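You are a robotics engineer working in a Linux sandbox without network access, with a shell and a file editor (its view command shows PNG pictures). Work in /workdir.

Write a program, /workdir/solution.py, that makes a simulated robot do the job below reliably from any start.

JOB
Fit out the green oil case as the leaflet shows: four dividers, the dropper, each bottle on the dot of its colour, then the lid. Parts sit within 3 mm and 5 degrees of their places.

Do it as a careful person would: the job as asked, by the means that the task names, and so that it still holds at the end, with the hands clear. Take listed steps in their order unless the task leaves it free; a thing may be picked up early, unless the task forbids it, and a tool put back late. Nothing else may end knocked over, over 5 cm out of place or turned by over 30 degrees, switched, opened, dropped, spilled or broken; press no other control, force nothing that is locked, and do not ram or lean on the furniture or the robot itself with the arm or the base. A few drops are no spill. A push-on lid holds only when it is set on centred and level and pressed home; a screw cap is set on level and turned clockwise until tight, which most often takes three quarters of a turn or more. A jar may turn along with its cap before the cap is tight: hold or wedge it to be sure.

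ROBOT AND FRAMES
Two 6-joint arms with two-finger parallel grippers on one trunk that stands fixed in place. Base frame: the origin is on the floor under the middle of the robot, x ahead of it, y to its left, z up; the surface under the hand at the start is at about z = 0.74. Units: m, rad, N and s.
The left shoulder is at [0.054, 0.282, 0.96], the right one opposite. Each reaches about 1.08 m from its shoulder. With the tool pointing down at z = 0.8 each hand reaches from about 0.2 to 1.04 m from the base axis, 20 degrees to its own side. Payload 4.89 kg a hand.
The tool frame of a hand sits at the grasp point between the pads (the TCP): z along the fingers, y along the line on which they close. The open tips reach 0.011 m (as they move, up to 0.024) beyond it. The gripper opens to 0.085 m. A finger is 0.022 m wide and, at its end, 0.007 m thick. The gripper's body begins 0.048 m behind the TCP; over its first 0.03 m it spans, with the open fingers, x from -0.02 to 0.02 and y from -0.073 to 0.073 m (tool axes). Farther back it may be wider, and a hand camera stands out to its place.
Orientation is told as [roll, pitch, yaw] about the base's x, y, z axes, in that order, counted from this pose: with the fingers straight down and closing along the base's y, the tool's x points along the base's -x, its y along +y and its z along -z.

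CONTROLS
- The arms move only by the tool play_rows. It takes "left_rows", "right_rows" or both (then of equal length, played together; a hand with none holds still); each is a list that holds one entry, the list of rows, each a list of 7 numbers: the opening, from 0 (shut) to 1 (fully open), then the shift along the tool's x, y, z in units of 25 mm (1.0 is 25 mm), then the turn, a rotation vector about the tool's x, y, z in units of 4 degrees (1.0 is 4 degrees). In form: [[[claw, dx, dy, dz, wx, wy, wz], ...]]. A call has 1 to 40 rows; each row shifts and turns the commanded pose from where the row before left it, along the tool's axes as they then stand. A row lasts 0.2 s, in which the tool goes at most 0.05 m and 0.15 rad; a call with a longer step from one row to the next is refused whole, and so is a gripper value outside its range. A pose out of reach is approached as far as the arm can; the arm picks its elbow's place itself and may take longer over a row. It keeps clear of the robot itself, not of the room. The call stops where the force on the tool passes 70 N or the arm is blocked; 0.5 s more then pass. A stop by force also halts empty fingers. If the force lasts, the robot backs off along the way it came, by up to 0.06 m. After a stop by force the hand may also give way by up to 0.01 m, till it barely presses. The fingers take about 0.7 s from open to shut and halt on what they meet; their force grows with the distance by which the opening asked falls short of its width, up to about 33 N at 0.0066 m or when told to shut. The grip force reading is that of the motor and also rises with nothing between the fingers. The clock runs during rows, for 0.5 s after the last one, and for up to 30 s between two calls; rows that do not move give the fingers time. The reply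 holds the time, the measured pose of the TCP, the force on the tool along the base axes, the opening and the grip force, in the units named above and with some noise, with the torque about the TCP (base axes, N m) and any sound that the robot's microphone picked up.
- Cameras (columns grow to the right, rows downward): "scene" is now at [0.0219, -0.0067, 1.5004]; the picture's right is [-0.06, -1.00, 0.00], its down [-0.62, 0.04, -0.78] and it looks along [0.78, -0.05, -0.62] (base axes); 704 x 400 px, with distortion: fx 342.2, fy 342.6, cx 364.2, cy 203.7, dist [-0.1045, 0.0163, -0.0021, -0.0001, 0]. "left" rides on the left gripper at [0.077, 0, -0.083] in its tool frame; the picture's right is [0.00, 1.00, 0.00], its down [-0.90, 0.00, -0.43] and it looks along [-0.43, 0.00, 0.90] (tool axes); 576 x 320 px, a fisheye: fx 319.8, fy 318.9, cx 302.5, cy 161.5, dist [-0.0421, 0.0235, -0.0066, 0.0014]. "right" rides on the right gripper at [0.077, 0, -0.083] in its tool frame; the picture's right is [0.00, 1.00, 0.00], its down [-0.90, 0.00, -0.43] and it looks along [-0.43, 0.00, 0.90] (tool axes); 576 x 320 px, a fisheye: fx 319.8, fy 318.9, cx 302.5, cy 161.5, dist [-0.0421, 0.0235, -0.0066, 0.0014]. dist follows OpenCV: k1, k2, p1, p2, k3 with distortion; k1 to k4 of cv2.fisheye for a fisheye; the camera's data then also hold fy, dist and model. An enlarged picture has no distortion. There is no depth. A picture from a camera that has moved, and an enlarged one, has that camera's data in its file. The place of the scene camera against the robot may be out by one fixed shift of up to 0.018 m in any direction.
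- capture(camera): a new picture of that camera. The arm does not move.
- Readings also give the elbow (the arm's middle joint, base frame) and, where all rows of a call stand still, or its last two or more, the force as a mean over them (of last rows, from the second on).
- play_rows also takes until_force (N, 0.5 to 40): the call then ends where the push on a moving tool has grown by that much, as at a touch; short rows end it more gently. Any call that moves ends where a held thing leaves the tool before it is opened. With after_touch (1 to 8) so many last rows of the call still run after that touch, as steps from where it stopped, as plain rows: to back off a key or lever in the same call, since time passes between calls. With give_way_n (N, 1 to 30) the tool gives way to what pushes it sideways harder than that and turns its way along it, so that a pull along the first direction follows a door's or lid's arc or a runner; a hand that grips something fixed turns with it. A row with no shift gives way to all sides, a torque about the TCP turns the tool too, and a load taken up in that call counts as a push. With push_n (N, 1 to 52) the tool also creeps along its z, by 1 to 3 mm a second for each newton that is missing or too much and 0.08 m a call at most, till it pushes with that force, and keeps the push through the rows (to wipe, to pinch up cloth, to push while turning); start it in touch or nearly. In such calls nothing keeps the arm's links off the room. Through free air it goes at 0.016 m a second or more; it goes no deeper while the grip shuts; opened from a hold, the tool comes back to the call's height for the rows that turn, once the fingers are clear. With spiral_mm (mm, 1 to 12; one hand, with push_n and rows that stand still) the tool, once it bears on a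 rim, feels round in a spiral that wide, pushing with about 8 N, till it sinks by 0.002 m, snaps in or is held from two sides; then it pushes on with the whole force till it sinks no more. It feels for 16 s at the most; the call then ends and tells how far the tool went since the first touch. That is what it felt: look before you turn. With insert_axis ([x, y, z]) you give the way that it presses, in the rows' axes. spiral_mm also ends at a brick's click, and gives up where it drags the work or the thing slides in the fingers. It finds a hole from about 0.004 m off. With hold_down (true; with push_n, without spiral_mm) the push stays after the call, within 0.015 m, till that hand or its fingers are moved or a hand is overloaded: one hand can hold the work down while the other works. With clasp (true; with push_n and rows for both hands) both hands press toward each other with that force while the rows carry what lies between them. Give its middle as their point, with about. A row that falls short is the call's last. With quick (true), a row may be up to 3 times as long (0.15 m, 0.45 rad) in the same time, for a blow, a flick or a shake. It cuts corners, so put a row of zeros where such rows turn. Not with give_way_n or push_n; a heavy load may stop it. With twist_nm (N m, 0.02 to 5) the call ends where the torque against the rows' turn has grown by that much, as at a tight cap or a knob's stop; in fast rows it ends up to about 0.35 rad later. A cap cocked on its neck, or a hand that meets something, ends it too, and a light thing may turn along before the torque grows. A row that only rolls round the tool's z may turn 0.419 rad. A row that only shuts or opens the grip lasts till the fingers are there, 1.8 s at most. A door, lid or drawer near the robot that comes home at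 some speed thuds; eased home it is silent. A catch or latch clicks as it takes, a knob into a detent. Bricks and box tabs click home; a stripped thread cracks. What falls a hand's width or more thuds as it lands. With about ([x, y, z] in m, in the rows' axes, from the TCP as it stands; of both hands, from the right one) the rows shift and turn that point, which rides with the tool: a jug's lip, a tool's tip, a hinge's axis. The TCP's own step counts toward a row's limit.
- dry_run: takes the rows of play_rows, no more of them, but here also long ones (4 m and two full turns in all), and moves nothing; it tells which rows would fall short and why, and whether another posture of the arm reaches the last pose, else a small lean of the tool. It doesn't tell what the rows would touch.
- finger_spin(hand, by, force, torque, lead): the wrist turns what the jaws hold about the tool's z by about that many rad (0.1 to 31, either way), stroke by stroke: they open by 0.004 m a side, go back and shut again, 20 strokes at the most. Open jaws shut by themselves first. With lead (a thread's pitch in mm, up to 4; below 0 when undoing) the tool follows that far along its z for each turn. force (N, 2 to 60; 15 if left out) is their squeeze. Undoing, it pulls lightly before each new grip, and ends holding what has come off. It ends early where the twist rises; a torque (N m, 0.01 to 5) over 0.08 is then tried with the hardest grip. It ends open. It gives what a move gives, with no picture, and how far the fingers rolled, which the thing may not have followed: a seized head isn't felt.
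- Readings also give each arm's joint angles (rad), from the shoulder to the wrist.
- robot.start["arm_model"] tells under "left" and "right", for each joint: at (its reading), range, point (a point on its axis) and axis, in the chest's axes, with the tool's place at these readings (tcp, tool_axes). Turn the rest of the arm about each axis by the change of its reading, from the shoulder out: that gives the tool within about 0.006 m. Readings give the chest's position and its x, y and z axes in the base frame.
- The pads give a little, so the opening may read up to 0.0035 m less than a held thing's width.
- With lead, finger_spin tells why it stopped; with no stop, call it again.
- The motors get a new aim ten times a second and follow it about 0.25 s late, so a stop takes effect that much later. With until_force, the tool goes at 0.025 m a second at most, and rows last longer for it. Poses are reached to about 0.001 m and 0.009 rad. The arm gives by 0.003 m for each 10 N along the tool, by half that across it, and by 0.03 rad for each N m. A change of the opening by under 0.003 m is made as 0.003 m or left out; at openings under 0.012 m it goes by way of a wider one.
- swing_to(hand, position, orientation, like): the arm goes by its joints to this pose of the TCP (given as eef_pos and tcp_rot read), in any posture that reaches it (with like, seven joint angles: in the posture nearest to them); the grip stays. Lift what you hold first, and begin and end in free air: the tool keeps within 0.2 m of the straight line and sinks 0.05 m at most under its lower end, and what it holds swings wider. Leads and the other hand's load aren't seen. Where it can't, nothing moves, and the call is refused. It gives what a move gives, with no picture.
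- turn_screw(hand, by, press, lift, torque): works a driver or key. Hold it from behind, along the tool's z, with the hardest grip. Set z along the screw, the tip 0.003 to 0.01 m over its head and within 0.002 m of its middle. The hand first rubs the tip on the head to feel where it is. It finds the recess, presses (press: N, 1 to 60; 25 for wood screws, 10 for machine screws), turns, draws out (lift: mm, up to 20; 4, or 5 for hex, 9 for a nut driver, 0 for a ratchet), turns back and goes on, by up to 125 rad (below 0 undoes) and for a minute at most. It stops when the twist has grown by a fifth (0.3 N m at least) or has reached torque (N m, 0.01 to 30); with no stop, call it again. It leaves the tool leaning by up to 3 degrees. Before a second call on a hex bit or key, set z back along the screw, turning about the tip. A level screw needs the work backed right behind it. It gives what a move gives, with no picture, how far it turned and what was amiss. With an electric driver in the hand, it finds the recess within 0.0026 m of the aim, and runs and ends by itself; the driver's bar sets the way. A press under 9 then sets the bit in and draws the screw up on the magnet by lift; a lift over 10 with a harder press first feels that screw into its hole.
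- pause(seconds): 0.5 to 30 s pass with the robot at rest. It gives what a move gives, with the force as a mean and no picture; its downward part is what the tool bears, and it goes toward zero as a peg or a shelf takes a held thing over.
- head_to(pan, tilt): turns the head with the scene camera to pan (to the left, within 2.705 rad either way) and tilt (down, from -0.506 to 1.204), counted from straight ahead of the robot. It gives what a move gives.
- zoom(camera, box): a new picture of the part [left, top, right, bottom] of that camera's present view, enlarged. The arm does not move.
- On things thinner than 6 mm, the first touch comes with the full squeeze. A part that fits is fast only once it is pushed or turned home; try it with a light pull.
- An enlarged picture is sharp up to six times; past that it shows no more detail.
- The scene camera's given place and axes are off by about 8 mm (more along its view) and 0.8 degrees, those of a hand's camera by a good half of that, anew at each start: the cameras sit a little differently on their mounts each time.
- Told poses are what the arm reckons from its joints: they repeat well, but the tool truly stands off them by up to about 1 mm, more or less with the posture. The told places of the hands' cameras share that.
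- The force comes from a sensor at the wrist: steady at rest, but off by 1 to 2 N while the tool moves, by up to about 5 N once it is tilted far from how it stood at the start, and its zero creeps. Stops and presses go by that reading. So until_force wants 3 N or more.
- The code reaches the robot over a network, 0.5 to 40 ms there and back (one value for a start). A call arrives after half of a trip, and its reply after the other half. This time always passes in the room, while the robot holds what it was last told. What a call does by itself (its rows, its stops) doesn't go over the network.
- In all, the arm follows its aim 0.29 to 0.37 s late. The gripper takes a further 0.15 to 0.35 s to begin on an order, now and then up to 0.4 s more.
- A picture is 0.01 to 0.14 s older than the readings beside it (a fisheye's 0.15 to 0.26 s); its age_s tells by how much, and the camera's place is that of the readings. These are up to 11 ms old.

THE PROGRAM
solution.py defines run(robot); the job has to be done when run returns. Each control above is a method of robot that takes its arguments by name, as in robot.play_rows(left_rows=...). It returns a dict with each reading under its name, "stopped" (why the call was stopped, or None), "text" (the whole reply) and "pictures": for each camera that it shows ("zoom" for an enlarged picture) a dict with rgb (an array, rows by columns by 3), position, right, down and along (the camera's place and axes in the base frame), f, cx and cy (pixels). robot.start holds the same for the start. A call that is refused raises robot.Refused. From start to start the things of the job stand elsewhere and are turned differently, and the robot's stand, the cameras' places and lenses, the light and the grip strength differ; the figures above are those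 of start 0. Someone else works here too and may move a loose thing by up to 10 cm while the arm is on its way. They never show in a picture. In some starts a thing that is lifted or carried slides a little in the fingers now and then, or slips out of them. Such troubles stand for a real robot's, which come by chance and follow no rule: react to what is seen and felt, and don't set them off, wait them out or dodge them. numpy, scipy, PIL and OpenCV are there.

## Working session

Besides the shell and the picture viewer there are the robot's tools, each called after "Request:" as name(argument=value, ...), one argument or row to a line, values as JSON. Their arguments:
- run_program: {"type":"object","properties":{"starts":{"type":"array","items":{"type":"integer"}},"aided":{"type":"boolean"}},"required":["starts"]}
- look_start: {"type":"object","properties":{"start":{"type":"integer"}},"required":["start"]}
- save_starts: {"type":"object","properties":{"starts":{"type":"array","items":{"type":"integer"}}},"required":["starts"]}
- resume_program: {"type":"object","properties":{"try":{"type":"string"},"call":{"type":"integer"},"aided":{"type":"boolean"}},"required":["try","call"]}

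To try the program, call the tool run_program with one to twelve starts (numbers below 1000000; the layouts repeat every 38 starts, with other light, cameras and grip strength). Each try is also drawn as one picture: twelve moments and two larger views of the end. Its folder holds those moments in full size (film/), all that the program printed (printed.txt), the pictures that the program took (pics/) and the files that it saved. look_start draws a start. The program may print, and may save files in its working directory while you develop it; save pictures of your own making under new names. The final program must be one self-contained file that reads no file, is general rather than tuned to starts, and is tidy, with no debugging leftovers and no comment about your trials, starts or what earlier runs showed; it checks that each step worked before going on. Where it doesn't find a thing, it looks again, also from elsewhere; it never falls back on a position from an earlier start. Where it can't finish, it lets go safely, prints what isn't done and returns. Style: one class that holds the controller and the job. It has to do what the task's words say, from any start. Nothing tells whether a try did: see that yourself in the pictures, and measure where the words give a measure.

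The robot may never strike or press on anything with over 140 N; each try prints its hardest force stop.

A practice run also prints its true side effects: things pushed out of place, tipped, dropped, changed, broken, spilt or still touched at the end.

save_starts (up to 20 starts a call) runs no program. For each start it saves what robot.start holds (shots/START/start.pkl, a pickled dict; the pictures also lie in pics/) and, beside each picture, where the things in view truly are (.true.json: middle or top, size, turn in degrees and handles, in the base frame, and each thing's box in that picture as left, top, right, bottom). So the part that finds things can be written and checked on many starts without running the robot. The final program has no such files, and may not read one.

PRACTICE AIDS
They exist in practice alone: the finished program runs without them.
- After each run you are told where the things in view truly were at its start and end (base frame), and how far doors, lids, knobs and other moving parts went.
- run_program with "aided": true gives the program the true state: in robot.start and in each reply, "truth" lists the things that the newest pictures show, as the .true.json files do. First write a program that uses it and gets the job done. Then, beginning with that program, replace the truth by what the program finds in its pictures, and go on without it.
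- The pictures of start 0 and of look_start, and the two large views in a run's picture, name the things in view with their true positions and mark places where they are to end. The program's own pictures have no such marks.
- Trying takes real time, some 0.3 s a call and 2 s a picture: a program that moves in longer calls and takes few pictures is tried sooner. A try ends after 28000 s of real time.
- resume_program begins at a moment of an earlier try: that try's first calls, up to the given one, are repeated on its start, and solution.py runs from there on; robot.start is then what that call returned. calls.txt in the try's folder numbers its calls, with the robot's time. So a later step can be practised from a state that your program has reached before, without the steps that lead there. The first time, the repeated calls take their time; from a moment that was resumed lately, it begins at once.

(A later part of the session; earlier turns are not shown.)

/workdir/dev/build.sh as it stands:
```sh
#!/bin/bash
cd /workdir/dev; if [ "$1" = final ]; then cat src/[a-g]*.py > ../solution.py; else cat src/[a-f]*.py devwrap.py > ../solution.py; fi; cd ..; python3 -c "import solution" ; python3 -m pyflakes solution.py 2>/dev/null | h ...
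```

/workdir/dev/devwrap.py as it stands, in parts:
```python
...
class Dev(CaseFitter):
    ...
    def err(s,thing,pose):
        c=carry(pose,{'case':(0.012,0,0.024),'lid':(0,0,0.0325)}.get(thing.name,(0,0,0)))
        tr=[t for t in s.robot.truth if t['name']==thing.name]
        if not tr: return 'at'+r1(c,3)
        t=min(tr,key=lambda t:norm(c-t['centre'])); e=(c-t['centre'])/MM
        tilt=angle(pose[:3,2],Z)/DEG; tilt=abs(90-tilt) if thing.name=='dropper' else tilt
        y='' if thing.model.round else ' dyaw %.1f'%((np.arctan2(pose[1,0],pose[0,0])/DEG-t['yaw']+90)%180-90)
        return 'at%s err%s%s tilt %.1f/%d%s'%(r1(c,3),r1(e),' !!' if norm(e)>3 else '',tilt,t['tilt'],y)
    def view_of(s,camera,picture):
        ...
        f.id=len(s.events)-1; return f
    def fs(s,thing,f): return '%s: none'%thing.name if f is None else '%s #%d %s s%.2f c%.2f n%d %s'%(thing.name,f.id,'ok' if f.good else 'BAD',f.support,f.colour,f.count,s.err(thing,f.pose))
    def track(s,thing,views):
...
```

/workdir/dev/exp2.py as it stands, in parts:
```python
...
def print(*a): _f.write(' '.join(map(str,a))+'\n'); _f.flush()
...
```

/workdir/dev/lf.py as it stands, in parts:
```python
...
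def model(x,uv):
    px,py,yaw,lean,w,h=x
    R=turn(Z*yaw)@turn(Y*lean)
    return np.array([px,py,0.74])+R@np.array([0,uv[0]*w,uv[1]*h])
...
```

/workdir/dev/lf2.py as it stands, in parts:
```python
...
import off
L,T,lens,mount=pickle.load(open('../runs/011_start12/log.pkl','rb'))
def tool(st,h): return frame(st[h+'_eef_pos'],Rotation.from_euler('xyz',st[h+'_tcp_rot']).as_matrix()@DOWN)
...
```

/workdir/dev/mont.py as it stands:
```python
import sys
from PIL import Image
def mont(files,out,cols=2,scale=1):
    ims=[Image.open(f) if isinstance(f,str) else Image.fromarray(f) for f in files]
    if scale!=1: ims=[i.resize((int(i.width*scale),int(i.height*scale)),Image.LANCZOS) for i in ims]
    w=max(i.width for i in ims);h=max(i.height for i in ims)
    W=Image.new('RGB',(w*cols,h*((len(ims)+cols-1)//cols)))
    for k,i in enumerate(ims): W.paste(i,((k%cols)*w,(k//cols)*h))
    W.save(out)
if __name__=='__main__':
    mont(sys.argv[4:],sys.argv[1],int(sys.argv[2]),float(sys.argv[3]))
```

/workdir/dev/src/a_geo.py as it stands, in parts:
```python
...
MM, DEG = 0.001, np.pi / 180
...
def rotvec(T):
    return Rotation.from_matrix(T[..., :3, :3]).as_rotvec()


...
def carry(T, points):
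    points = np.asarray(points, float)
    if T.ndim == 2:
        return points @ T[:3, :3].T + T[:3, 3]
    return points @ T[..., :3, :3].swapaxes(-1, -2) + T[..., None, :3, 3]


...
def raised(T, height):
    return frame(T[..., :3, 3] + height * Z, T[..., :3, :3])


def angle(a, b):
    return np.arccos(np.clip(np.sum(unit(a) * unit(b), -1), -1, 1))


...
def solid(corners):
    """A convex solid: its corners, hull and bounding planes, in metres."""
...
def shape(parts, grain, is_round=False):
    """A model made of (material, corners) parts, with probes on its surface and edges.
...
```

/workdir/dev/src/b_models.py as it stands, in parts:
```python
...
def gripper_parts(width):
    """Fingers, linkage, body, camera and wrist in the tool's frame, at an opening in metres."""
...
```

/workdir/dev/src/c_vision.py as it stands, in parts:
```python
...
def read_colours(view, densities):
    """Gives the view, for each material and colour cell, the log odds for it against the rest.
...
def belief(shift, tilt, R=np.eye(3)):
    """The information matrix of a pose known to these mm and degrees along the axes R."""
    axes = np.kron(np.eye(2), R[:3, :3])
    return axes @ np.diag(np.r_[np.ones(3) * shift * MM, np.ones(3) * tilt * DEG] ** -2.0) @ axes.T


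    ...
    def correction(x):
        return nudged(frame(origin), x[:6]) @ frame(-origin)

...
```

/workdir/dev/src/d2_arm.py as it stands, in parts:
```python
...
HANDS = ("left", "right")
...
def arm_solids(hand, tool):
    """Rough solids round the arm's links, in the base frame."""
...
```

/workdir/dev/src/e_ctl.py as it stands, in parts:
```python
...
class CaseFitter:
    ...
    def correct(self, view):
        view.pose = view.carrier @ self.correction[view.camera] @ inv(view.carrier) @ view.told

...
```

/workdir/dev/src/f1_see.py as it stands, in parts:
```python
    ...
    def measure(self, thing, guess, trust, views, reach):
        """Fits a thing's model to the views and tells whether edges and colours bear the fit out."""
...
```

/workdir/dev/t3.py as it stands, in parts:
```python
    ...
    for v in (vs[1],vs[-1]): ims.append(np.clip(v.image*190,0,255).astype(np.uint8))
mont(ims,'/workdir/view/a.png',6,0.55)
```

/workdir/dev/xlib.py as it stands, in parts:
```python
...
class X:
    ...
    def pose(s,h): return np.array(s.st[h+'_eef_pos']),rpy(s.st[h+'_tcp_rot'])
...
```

Request:
run_program(
  starts=[0],
  aided=true,
)

```text
start 0: the program ran to its end; ended at 124 s after 59 calls; force stops 0; side effects: none; picture: runs/012_start0/film.png
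truly, at the start (base frame, m): oil case middle [0.833, -0.025, 0.764], turned -144.0 degrees; pale divider middle [0.769, 0.259, 0.763], turned -93.0 degrees; dark divider middle [0.823, 0.256, 0.763], turned -93.0 degrees; pale divider middle [0.742, 0.26, 0.763], turned -93.0 degrees; dark divider middle [0.796, 0.257, 0.763], turned -93.0 degrees; glass dropper middle [0.974, -0.424, 0.756], turned 79.0 degrees; lavender bottle middle [0.863, -0.139, 0.753], turned -6.0 degrees; eucalyptus bottle middle [0.746, -0.309, 0.777], turned -171.0 degrees; tea tree bottle middle [0.949, -0.38, 0.777], turned -113.0 degrees; peppermint bottle middle [0.641, -0.26, 0.77], turned 43.0 degrees; lemon bottle middle [0.888, -0.426, 0.777], turned -40.0 degrees; mandarin bottle middle [0.833, -0.294, 0.777], turned 139.0 degrees; clove bottle middle [0.686, -0.406, 0.77], turned 13.0 degrees; geranium bottle middle [1.05, -0.337, 0.752], turned 86.0 degrees; frankincense bottle middle [0.995, -0.222, 0.777], turned 122.0 degrees; oil case lid middle [0.927, 0.328, 0.78], turned -176.0 degrees
truly, at the end (base frame, m): oil case middle [0.833, -0.025, 0.764], turned -144.0 degrees; pale divider middle [0.769, 0.259, 0.763], turned -93.0 degrees; dark divider middle [0.823, 0.256, 0.763], turned -93.0 degrees; pale divider middle [0.742, 0.26, 0.763], turned -93.0 degrees; dark divider middle [0.796, 0.257, 0.763], turned -93.0 degrees; glass dropper middle [0.974, -0.424, 0.756], turned 79.0 degrees; lavender bottle middle [0.863, -0.139, 0.753], turned -6.0 degrees; eucalyptus bottle middle [0.746, -0.309, 0.777], turned -171.0 degrees; tea tree bottle middle [0.949, -0.38, 0.777], turned -113.0 degrees; peppermint bottle middle [0.641, -0.26, 0.77], turned 43.0 degrees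; lemon bottle middle [0.888, -0.426, 0.777], turned -40.0 degrees; mandarin bottle middle [0.833, -0.294, 0.777], turned 139.0 degrees; clove bottle middle [0.686, -0.406, 0.77], turned 13.0 degrees; geranium bottle middle [1.05, -0.337, 0.752], turned 86.0 degrees; frankincense bottle middle [0.995, -0.222, 0.777], turned 122.0 degrees; oil case lid middle [0.927, 0.328, 0.78], turned -176.0 degrees
urn(-Z * pan[..., None]) @ T[..., :3, :3]
        ~~~~^^^^^^^^^^^^^^^^^^^^^
  File "solution.py", line 23, in turn
    return Rotation.from_rotvec(vector).as_matrix()
           ~~~~~~~~~~~~~~~~~~~~^^^^^^^^
  File "scipy/spatial/transform/_rotation.pyx", line 1280, in scipy.spatial.transform._rotation.Rotation.from_rotvec
ValueError: Expected `rot_vec` to have shape (3,) or (N, 3), got (40, 1, 3)
```

```bash
cd /workdir/dev; python3 - <<'E'
p='src/a_geo.py'; s=open(p).read()
s=s.replace('''    return Rotation.from_rotvec(vector).as_matrix()
''','''    """The rotation matrix of a rotation vector, or of a stack of them."""
    x, y, z = np.moveaxis(np.asarray(vector, float), -1, 0)
    cross = np.stack([0 * x, -z, y, z, 0 * x, -x, -y, x, 0 * x], -1).reshape(*x.shape, 3, 3)
    size = norm(vector, axis=-1)[..., None, None] / np.pi
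    return np.eye(3) + np.sinc(size) * cross + np.sinc(size / 2) ** 2 / 2 * cross @ cross
''')
open(p,'w').write(s)
E
./build.sh; cat ../runs/012_start0/log.txt | cut -c1-170 | head -90
```

```text
1451 solution.py
[0 t0 cpu2] survey 
   search leaflet: none
   search leaflet: none
   search case #9 ok s0.83 c0.86 n769 at(0.834 -0.024 0.764) err(1.2 0.6 0.3) tilt 0.2/0 dyaw -0.2
 [11 t7 cpu4] calibrate_hand left
   search case #13 ok s0.64 c0.86 n923 at(0.830 -0.026 0.765) err(-2.5 -1.3 0.6) tilt 0.1/0 dyaw -0.8
   search case #16 ok s0.66 c0.83 n970 at(0.831 -0.025 0.767) err(-1.9 -0.3 3.4) !! tilt 0.0/0 dyaw -0.7
   search case #20 ok s0.81 c0.80 n885 at(0.830 -0.024 0.771) err(-3.5 0.6 6.8) !! tilt 0.3/0 dyaw -0.6
   search case #23 ok s0.84 c0.93 n830 at(0.829 -0.024 0.771) err(-4.5 0.9 6.9) !! tilt 0.4/0 dyaw -0.8
   search case #26 ok s0.84 c0.92 n870 at(0.831 -0.022 0.771) err(-2.4 2.9 7.4) !! tilt 0.1/0 dyaw -0.7
 [29 t40 cpu10] calibrate_hand right
   search case #37 ok s0.72 c0.84 n917 at(0.832 -0.022 0.764) err(-0.6 3.2 -0.1) !! tilt 0.1/0 dyaw -0.1
   search case #43 ok s0.78 c0.90 n909 at(0.835 -0.024 0.765) err(2.3 1.4 1.2) tilt 0.0/0 dyaw -0.1
   search case #45 ok s0.72 c0.87 n893 at(0.832 -0.022 0.765) err(-0.7 3.1 1.3) !! tilt 0.2/0 dyaw -0.2
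   search case #48 ok s0.70 c0.87 n868 at(0.833 -0.021 0.765) err(-0.2 3.6 1.1) !! tilt 0.2/0 dyaw -0.1
   search case #53 ok s0.78 c0.88 n909 at(0.830 -0.024 0.765) err(-3.3 1.1 1.4) !! tilt 0.1/0 dyaw -0.1
   search leaflet #65 ok s0.56 c0.95 n708 at(1.030 0.007 0.737)
   search tray: none
   search rack: none
   search lid #75 ok s0.76 c0.93 n808 at(0.926 0.329 0.776) err(-1.2 1.3 -4.3) !! tilt 0.1/0 dyaw 0.1
 [55 t86 cpu25] calibrate_scene 
   search pale divider #87 ok s0.63 c0.91 n1666 at(0.739 0.260 0.765) err(-3.4 -0.4 1.6) !! tilt 0.6/0 dyaw -0.1
   search pale divider #90 ok s0.59 c0.70 n1547 at(0.768 0.259 0.762) err(-1.5 0.1 -0.9) tilt 0.6/0 dyaw -0.0
   search dark divider #91 ok s0.65 c0.86 n1687 at(0.794 0.258 0.762) err(-1.7 1.2 -1.2) tilt 0.9/0 dyaw -0.1
   search dark divider #96 ok s0.67 c1.00 n156 at(0.419 0.205 0.742) err(-376.9 -52.5 -20.6) !! tilt 87.1/0 dyaw 4.5
   search teal bottle #100 ok s0.57 c0.73 n964 at(0.948 -0.380 0.777) err(-0.7 0.2 0.4) tilt 0.2/0
   search blue bottle #102 ok s0.65 c0.82 n1324 at(0.743 -0.308 0.784) err(-2.6 1.2 7.2) !! tilt 1.7/0
   search purple bottle #106 ok s0.58 c0.78 n2669 at(0.862 -0.139 0.749) err(-1.1 0.2 -4.3) !! tilt 88.1/90
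   search orange bottle #111 ok s0.58 c0.79 n1726 at(0.832 -0.293 0.780) err(-0.8 0.8 2.9) !! tilt 1.2/0
   search yellow bottle #113 ok s0.58 c0.82 n1047 at(0.887 -0.425 0.780) err(-0.7 1.3 3.2) !! tilt 2.6/0
   search green bottle #116 ok s0.61 c0.75 n968 at(0.639 -0.260 0.776) err(-1.5 -0.4 5.7) !! tilt 2.5/0
   search pink bottle #120 ok s0.54 c0.83 n839 at(1.051 -0.337 0.749) err(1.2 0.5 -3.1) !! tilt 93.0/90
   search red bottle #121 ok s0.67 c0.86 n485 at(0.685 -0.406 0.776) err(-1.2 0.1 6.0) !! tilt 4.7/0
   search white bottle: none
   search dropper #128 ok s0.57 c0.92 n435 at(0.974 -0.423 0.755) err(-0.2 0.8 -0.7) tilt 0.2/9
[55 t86 cpu57] bring_case 
 [55 t86 cpu57] inspect case
   track case #131 ok s0.73 c0.87 n1782 at(0.832 -0.025 0.764) err(-0.6 -0.3 0.3) tilt 0.2/0 dyaw -0.3
   track leaflet #132 ok s0.90 c1.00 n90 at(1.033 0.006 0.738)
   track purple bottle #133 ok s0.64 c0.81 n493 at(0.862 -0.139 0.753) err(-1.0 0.0 0.3) tilt 87.6/90
Traceback (most recent call last):
  File "solution.py", line 1444, in run
    try: s.work()
         ~~~~~~^^
  File "solution.py", line 1355, in work
    self.persist(self.bring_case)
    ~~~~~~~~~~~~^^^^^^^^^^^^^^^^^
  File "solution.py", line 1347, in persist
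    if action(*arguments):
       ~~~~~~^^^^^^^^^^^^
  File "solution.py", line 1434, in f
    try: return base(s,*a,**k)
                ~~~~^^^^^^^^^^
  File "solution.py", line 1317, in bring_case
    move = self.best_move(case, case.pose, goal, self.surroundings(case))
  File "solution.py", line 1156, in best_move
    ways = takes[hand] if takes else self.options(hand, thing, pose, thing.grips, around)
                                     ~~~~~~~~~~~~^^^^^^^^^^^^^^^^^^^^^^^^^^^^^^^^^^^^^^^^
  File "solution.py", line 1133, in options
    q = joints(hand, tools)
  File "solution.py", line 656, in joints
    R = turn(-Z * pan[..., None]) @ T[..., :3, :3]
        ~~~~^^^^^^^^^^^^^^^^^^^^^
  File "solution.py", line 23, in turn
    return Rotation.from_rotvec(vector).as_matrix()
           ~~~~~~~~~~~~~~~~~~~~^^^^^^^^
  File "scipy/spatial/transform/_rotation.pyx", line 1280, in scipy.spatial.transform._rotation.Rotation.from_rotvec
ValueError: Expected `rot_vec` to have shape (3,) or (N, 3), got (40, 1, 3)

END 59 123.9 ['pale divider', 'pale divider', 'dark divider', 'dark divider', 'dropper', 'teal bottle', 'blue bottle', 'purple bottle', 'orange bottle', 'yellow bottle', 
```

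```bash
cd /workdir/dev; cat > rp.py <<'E'
"""offline replay of logged views"""
import glob,sys,time,pickle,os
exec(compile(''.join(open(f).read() for f in sorted(glob.glob('/workdir/dev/src/[a-f]*.py'))),'src','exec'))
from mont import mont
NAMES=dict(lavender='purple',eucalyptus='blue',tea='teal',peppermint='green',lemon='yellow',mandarin='orange',clove='red',geranium='pink',frankincense='white')
_START=pickle.load(open('/workdir/shots/0/start.pkl','rb'))
def r1(v,k=1): return '('+' '.join('%.*f'%(k,x) for x in np.ravel(v))+')'
class Replay(CaseFitter):
    def __init__(s): super().__init__(SimpleNamespace(start=_START))
    def load(s,run):
        d=sorted(glob.glob('/workdir/runs/*'+run))[-1]
        s.saved,s.events,s.correction=pickle.load(open(d+'/log.pkl','rb')); s.byid={v['id']:v for v in s.saved}; s.cache={}
        for t in s.things: t.found=False; t.pose=None; t.in_case=None
        s.truth=s.saved[-1]['truth']; return s
    def view(s,id,pose=None):
        p=s.byid[id]
        if id not in s.cache:
            rgb=cv2.imdecode(p['png'],1)
            v=SimpleNamespace(id=id,rgb=rgb,camera=p['camera'],image=(rgb/p['white']).astype(np.float32),f=p['f'],centre=p['centre'],told=p['told'],carrier=p['carrier'],blockers=[])
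            for h in HANDS:
                solids=[solid(c) for c in gripper_parts(p['widths'][h])]
                v.blockers.append((solids[3:] if h==v.camera else solids[:2]+solids[3:],p['tools'][h],0.8*MM))
                if p['held'][h]: v.blockers.append((s.things[p['held'][h][0]].model.solids,p['held'][h][1],MM))
                if h!=v.camera: v.blockers.append((arm_solids(h,p['tools'][h]),np.eye(4),0.0))
            read_colours(v,s.densities); s.cache[id]=v
        v=s.cache[id]
        if pose is None: s.correct(v)
        else: v.pose=pose
        return v
    def at(s,k):
        e=s.events[k]
        for t,p in zip(s.things,e['world']): t.found=p is not None; t.pose=p; t.info=belief(1,1)
        s.held={h:None for h in HANDS}
        for h,i in zip(HANDS,e['held']): s.held[h]=s.things[i]
        s.truth=s.byid[max(i for i,_ in e['views'])]['truth']
        return e,s.things[e['thing']],[s.view(i,p) for i,p in e['views']]
    def redo(s,k):
        e,t,vs=s.at(k); return t,vs,s.measure(t,e['guess'],e['trust'],vs,e['reach'])
    def err(s,thing,pose):
        c=carry(pose,{'case':(0.012,0,0.024),'lid':(0,0,0.0325)}.get(thing.name,(0,0,0)))
        tr=[t for t in s.truth if t['name']==thing.name]
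        if not tr: return 0,'at'+r1(c,3)
        t=min(tr,key=lambda t:norm(c-t['centre'])); e=(c-t['centre'])/MM
        tilt=angle(pose[:3,2],Z)/DEG; tilt=abs(90-tilt) if thing.name=='dropper' else tilt
        return norm(e),'err%s%s tilt %.1f/%d'%(r1(e),' !!' if norm(e)>3 else '',tilt,t['tilt'])
    def fs(s,t,f): return t.name+(': none' if f is None else ' %s s%.2f c%.2f n%d %s'%('ok' if f.good else 'BAD',f.support,f.colour,f.count,s.err(t,f.pose)[1]))
def draw(view,marks,scale=1):
    im=cv2.resize(view.rgb,None,fx=scale,fy=scale,interpolation=cv2.INTER_CUBIC)
    for m in marks:
        if m is None: continue
        for p,w in zip(m.pixels,getattr(m,'weight',np.ones(len(m.pixels)))):
            cv2.circle(im,tuple(np.round(((p+0.5)*scale-0.5)*16).astype(int).tolist()),14,(0,255,0) if w>0.4 else (255,0,0),-1,cv2.LINE_AA,4)
    return im
def show(vs,f,out='/workdir/view/a.png',most=6,crop=True):
    ims=[]
    for v,m in sorted([(v,m) for v,m in zip(vs,f.marks) if m],key=lambda x:-len(x[1].pixels))[:most]:
        lo,hi=m.pixels.min(0),m.pixels.max(0); c=(lo+hi)/2; r=max((hi-lo).max()*0.65,40); k=200/r
        im=cv2.warpAffine(v.rgb,np.array([[k,0,200-k*c[0]],[0,k,200-k*c[1]]]),(400,400),flags=cv2.INTER_CUBIC)
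        for p,w in zip(m.pixels,m.weight): cv2.circle(im,tuple(np.round(((p-c)*k+200)*16).astype(int).tolist()),16,(0,255,0) if w>0.4 else (255,0,0),-1,cv2.LINE_AA,4)
        cv2.putText(im,'%d %s'%(v.id,v.camera),(4,14),0,0.5,(255,255,0),1); ims.append(im)
    if out and ims: mont(ims,out,min(3,len(ims)))
    return ims
if __name__=='__main__':
    s=Replay().load(sys.argv[1]); ims=[]
    for k in map(int,sys.argv[2:]):
        t,vs,f=s.redo(k); print(k,s.events[k]['by'],s.fs(t,f)); ims+=show(vs,f,None,6 if len(sys.argv)==3 else 3)
    mont(ims,'/workdir/view/a.png',min(len(ims),4 if len(ims)>6 else 3))
E
python3 - <<'E'
import pickle
S,E,C=pickle.load(open('/workdir/runs/012_start0/log.pkl','rb'))
for k,e in enumerate(E):
    if e['name'] in('leaflet','tray','rack','white bottle') or 75<k<87 or 91<k<98: print(k,e['name'],e['by'],'s%.2f c%.2f n%d'%(e['support'],e['colour'],e['count']),e['err'])
print([(v['id'],v['camera'][0],round(v['f'])) for v in S])
E
python3 rp.py 012_start0 69 72 102
```

```text
0 leaflet best_fit s0.03 c0.66 n56 at(0.468 0.005 0.740)
1 leaflet best_fit s0.02 c0.56 n74 at(0.485 0.037 0.756)
2 leaflet best_fit s0.04 c0.65 n66 at(0.452 0.026 0.740)
3 leaflet best_fit s0.04 c0.38 n78 at(0.459 0.073 0.756)
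4 leaflet best_fit s0.04 c0.56 n44 at(0.879 -0.708 0.756)
5 leaflet best_fit s0.17 c0.58 n41 at(0.901 -0.741 0.740)
6 leaflet best_fit s0.21 c0.85 n34 at(0.846 -0.905 0.740)
7 leaflet best_fit s0.05 c1.00 n23 at(0.793 -0.688 0.748)
65 leaflet best_fit s0.56 c0.95 n708 at(1.030 0.007 0.737)
66 leaflet best_fit s0.11 c0.57 n718 at(1.072 0.013 0.748)
67 tray best_fit s0.29 c0.88 n2006 at(0.868 -0.282 0.745)
68 tray best_fit s0.22 c0.89 n1662 at(0.902 -0.316 0.739)
69 tray best_fit s0.22 c0.88 n1911 at(0.865 -0.340 0.741)
70 tray best_fit s0.26 c0.88 n1730 at(0.878 -0.317 0.738)
71 rack best_fit s0.26 c0.90 n1100 at(0.883 -0.306 0.738)
72 rack best_fit s0.21 c0.88 n1293 at(0.844 -0.306 0.747)
73 rack best_fit s0.17 c0.85 n1045 at(0.874 -0.311 0.740)
74 rack best_fit s0.17 c0.86 n1348 at(0.869 -0.292 0.748)
76 lid best_fit s0.26 c0.94 n607 at(0.927 0.329 0.776) err(0.3 1.4 -4.0) !! tilt 2.9/0 dyaw -83.2
77 lid best_fit s0.44 c0.84 n711 at(0.920 0.335 0.776) err(-6.8 6.7 -4.1) !! tilt 2.6/0 dyaw -89.9
78 lid best_fit s0.22 c0.85 n626 at(0.928 0.332 0.776) err(1.1 4.2 -3.9) !! tilt 7.6/0 dyaw -22.7
79 case best_fit s0.80 c0.88 n1779 at(0.830 -0.024 0.768) err(-3.5 0.6 4.3) !! tilt 0.2/0 dyaw -0.3
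80 case best_fit s0.43 c0.46 n1765 at(0.816 -0.021 0.772) err(-17.4 3.7 8.4) !! tilt 0.3/0 dyaw 89.5
81 case best_fit s0.62 c0.51 n1432 at(0.834 -0.025 0.764) err(1.1 0.4 0.3) tilt 0.2/0 dyaw -0.3
82 case best_fit s0.42 c0.50 n1715 at(0.820 -0.030 0.781) err(-13.0 -5.4 16.6) !! tilt 0.3/0 dyaw 89.6
83 leaflet calibrate_scene s0.70 c1.00 n608 at(1.029 0.006 0.742)
84 case calibrate_scene s0.84 c0.90 n1548 at(0.834 -0.025 0.763) err(1.4 -0.1 -1.4) tilt 0.3/0 dyaw -0.3
85 lid calibrate_scene s0.72 c0.91 n689 at(0.926 0.329 0.780) err(-1.3 0.6 0.1) tilt 0.2/0 dyaw 0.2
86 pale divider best_fit s0.62 c0.91 n1666 at(0.739 0.260 0.765) err(-3.4 -0.3 1.6) !! tilt 0.6/0 dyaw -0.1
92 dark divider best_fit s0.59 c0.76 n2143 at(0.820 0.256 0.765) err(-3.2 -0.2 1.9) !! tilt 6.2/0 dyaw -0.2
93 dark divider best_fit s0.57 c0.77 n2052 at(0.821 0.256 0.761) err(-1.7 0.2 -1.9) tilt 2.1/0 dyaw -0.1
94 dark divider best_fit s0.65 c0.79 n1652 at(0.796 0.258 0.759) err(-0.1 1.2 -3.7) !! tilt 5.0/0 dyaw -0.0
95 dark divider best_fit s0.64 c1.00 n148 at(0.419 0.182 0.744) err(-377.1 -74.6 -19.4) !! tilt 89.2/0 dyaw 6.8
96 dark divider best_fit s0.67 c1.00 n156 at(0.419 0.205 0.742) err(-376.9 -52.5 -20.6) !! tilt 87.1/0 dyaw 4.5
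97 dark divider best_fit s0.55 c1.00 n220 at(0.414 0.219 0.753) err(-382.0 -37.8 -10.1) !! tilt 91.5/0 dyaw 3.6
125 white bottle best_fit s0.21 c0.86 n1195 at(1.004 -0.232 0.759) err(9.4 -9.8 -17.8) !! tilt 103.9/0
126 white bottle best_fit s0.18 c0.87 n1139 at(1.015 -0.229 0.761) err(20.2 -7.3 -15.9) !! tilt 101.3/0
127 white bottle best_fit s0.28 c0.83 n1118 at(0.995 -0.222 0.767) err(0.3 -0.4 -10.0) !! tilt 85.1/0
132 leaflet track s0.90 c1.00 n90 at(1.033 0.006 0.738)
[(5, 's', 998), (6, 's', 943), (7, 's', 1001), (8, 's', 949), (9, 's', 1325), (10, 's', 1364), (11, 's', 1323), (13, 'l', 482), (15, 'l', 486), (17, 'l', 456), (19, 'l', 447), (21, 'l', 482), (23, 'l', 482), (25, 'l', 482), (27, 'l', 484), (29, 'l', 483), (32, 'r', 482), (34, 'r', 484), (36, 'r', 449), (38, 'r', 453), (40, 'r', 482), (42, 'r', 479), (44, 'r', 482), (46, 'r', 484), (48, 'r', 482), (50, 's', 943), (51, 's', 1001), (52, 's', 949), (53, 's', 1325), (54, 's', 1364), (55, 's', 1323), (57, 'r', 482), (59, 'r', 482)]
69 best_fit tray BAD s0.22 c0.88 n1911 at(0.865 -0.340 0.741)
72 best_fit rack BAD s0.21 c0.88 n1293 at(0.844 -0.306 0.747)
102 best_fit blue bottle ok s0.65 c0.82 n1324 err(-2.6 1.2 7.2) !! tilt 1.7/0
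```

View /workdir/view/a.png

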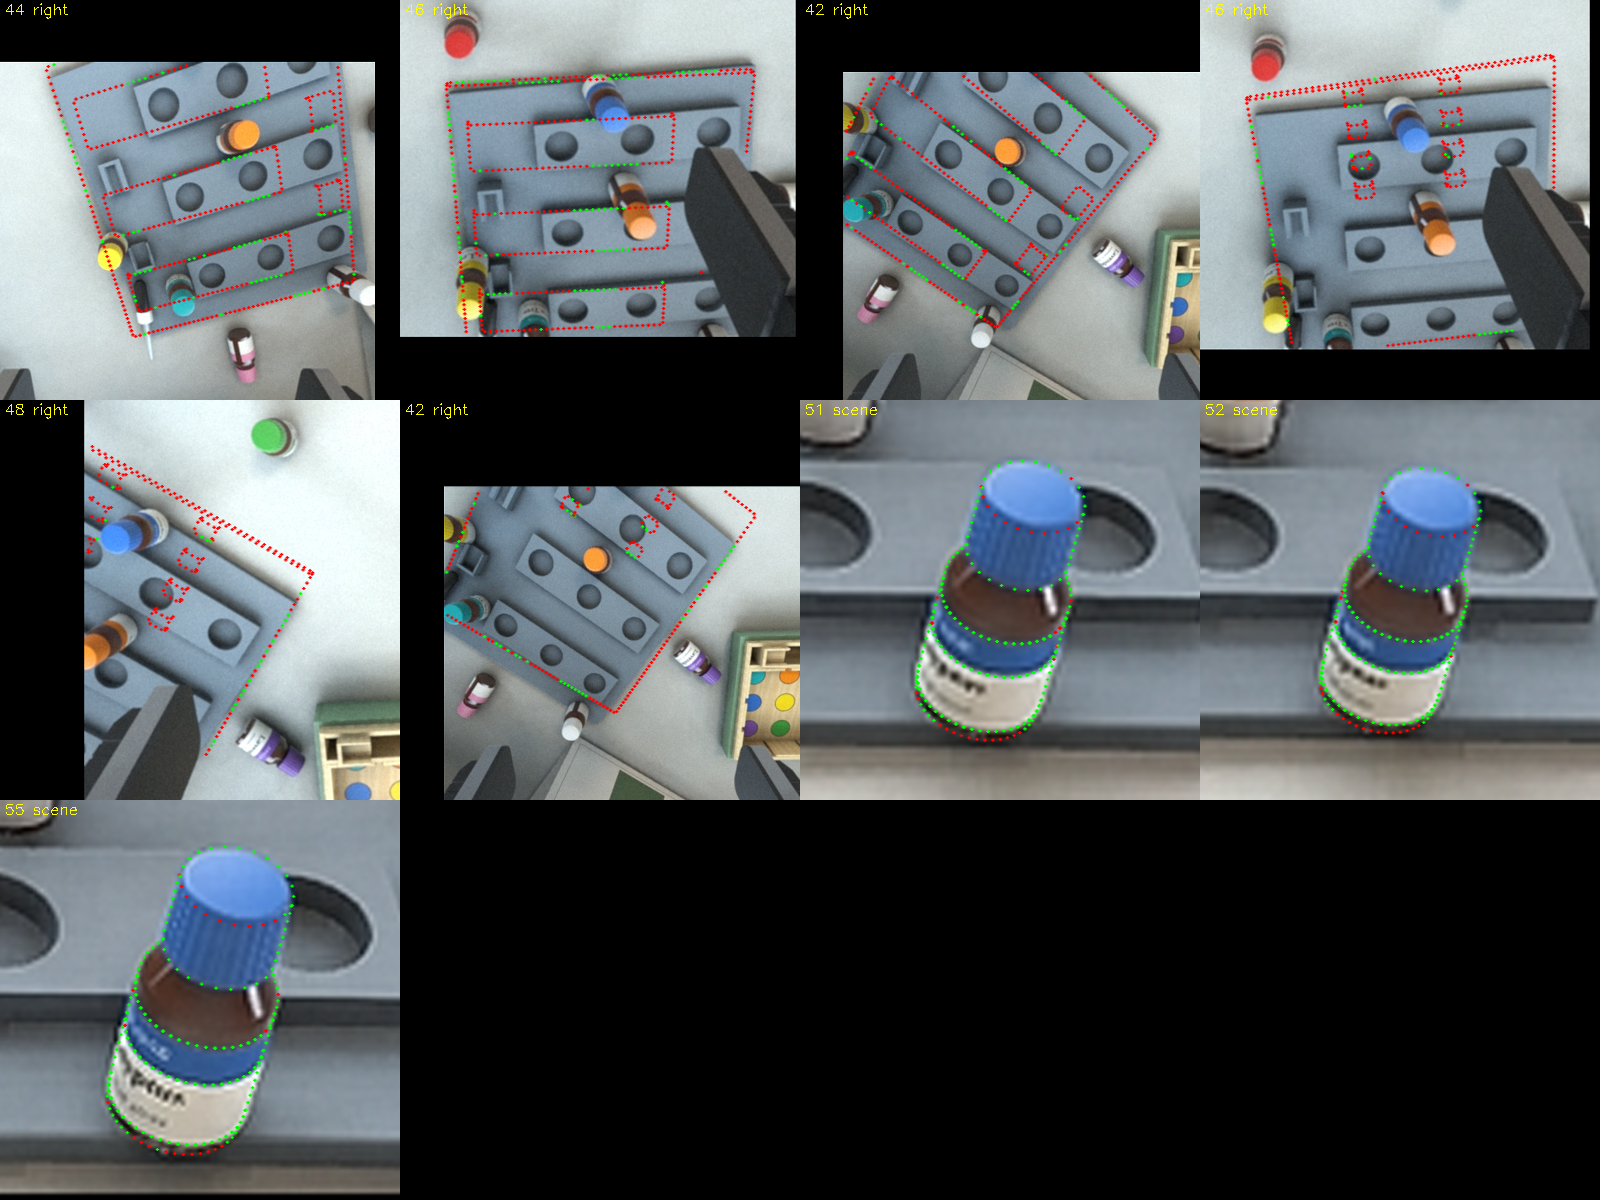

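```bash
cd /workdir/dev; cat > q.py <<'E'
from rp import *
s=Replay().load('012_start0')
print({c:(r1(T[:3,3]/MM),r1(rotvec(T)/DEG,2)) for c,T in s.correction.items()})
ims=[]
for k in (75,65):
    t,vs,f=s.redo(k); ims+=show(vs,f,None,3)
for k in (75,102,116,121,106):
    e,t,vs=s.at(k)
    hv=[v for v in vs if v.camera!='scene']
    for g in (e['pose'],raised(e['pose'],-0.005),raised(e['pose'],0.004)):
        f=s.measure(t,g,e['trust'],hv,e['reach']); print(k,s.fs(t,f),[m.pixels.shape[0] for m in f.marks if m])
mont(ims,'../view/a.png',3)
E
python3 q.py
```

```text
{'scene': ('(-13.8 -7.9 14.2)', '(-0.37 1.08 0.18)'), 'right': ('(2.4 -2.5 1.2)', '(0.04 -0.34 0.19)'), 'left': ('(-3.6 1.4 8.9)', '(-0.05 0.56 -0.38)')}
75 lid ok s0.76 c0.93 n808 err(-1.2 1.3 -4.3) !! tilt 0.1/0 [252, 288, 177, 31, 23, 37]
75 lid ok s0.76 c0.93 n808 err(-1.2 1.3 -4.3) !! tilt 0.1/0 [252, 288, 177, 31, 23, 37]
75 lid ok s0.76 c0.93 n808 err(-1.2 1.3 -4.3) !! tilt 0.1/0 [252, 288, 177, 31, 23, 37]
102 blue bottle ok s0.60 c0.77 n521 err(-0.0 -0.5 0.1) tilt 0.4/0 [259, 262]
102 blue bottle ok s0.60 c0.78 n521 err(0.0 -0.5 0.0) tilt 0.4/0 [259, 262]
102 blue bottle ok s0.60 c0.78 n518 err(-0.0 -0.5 0.1) tilt 0.4/0 [259, 259]
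116 green bottle ok s0.57 c0.82 n339 err(-1.6 0.6 -4.7) !! tilt 1.5/0 [184, 155]
116 green bottle ok s0.56 c0.74 n415 err(-1.8 -0.5 -1.8) tilt 0.8/0 [234, 181]
116 green bottle ok s0.55 c0.66 n423 err(-0.9 -1.2 4.0) !! tilt 7.5/0 [262, 161]
121 red bottle ok s0.78 c0.89 n168 err(-0.9 -0.9 3.9) !! tilt 12.0/0 [168]
121 red bottle ok s0.81 c0.91 n169 err(-0.5 -1.1 1.8) tilt 11.9/0 [169]
121 red bottle ok s0.78 c0.88 n166 err(-1.3 -0.7 5.6) !! tilt 12.0/0 [166]
106 purple bottle ok s0.53 c0.79 n1839 err(-1.0 -0.0 -4.3) !! tilt 87.9/90 [252, 237, 252, 236, 134, 172, 269, 7, 33, 247]
106 purple bottle ok s0.53 c0.80 n1836 err(-1.0 -0.0 -4.3) !! tilt 87.8/90 [247, 244, 254, 242, 132, 173, 270, 8, 27, 239]
106 purple bottle ok s0.52 c0.81 n1863 err(-1.1 -1.0 -3.9) !! tilt 92.6/90 [255, 242, 253, 227, 136, 159, 270, 11, 37, 273]
```

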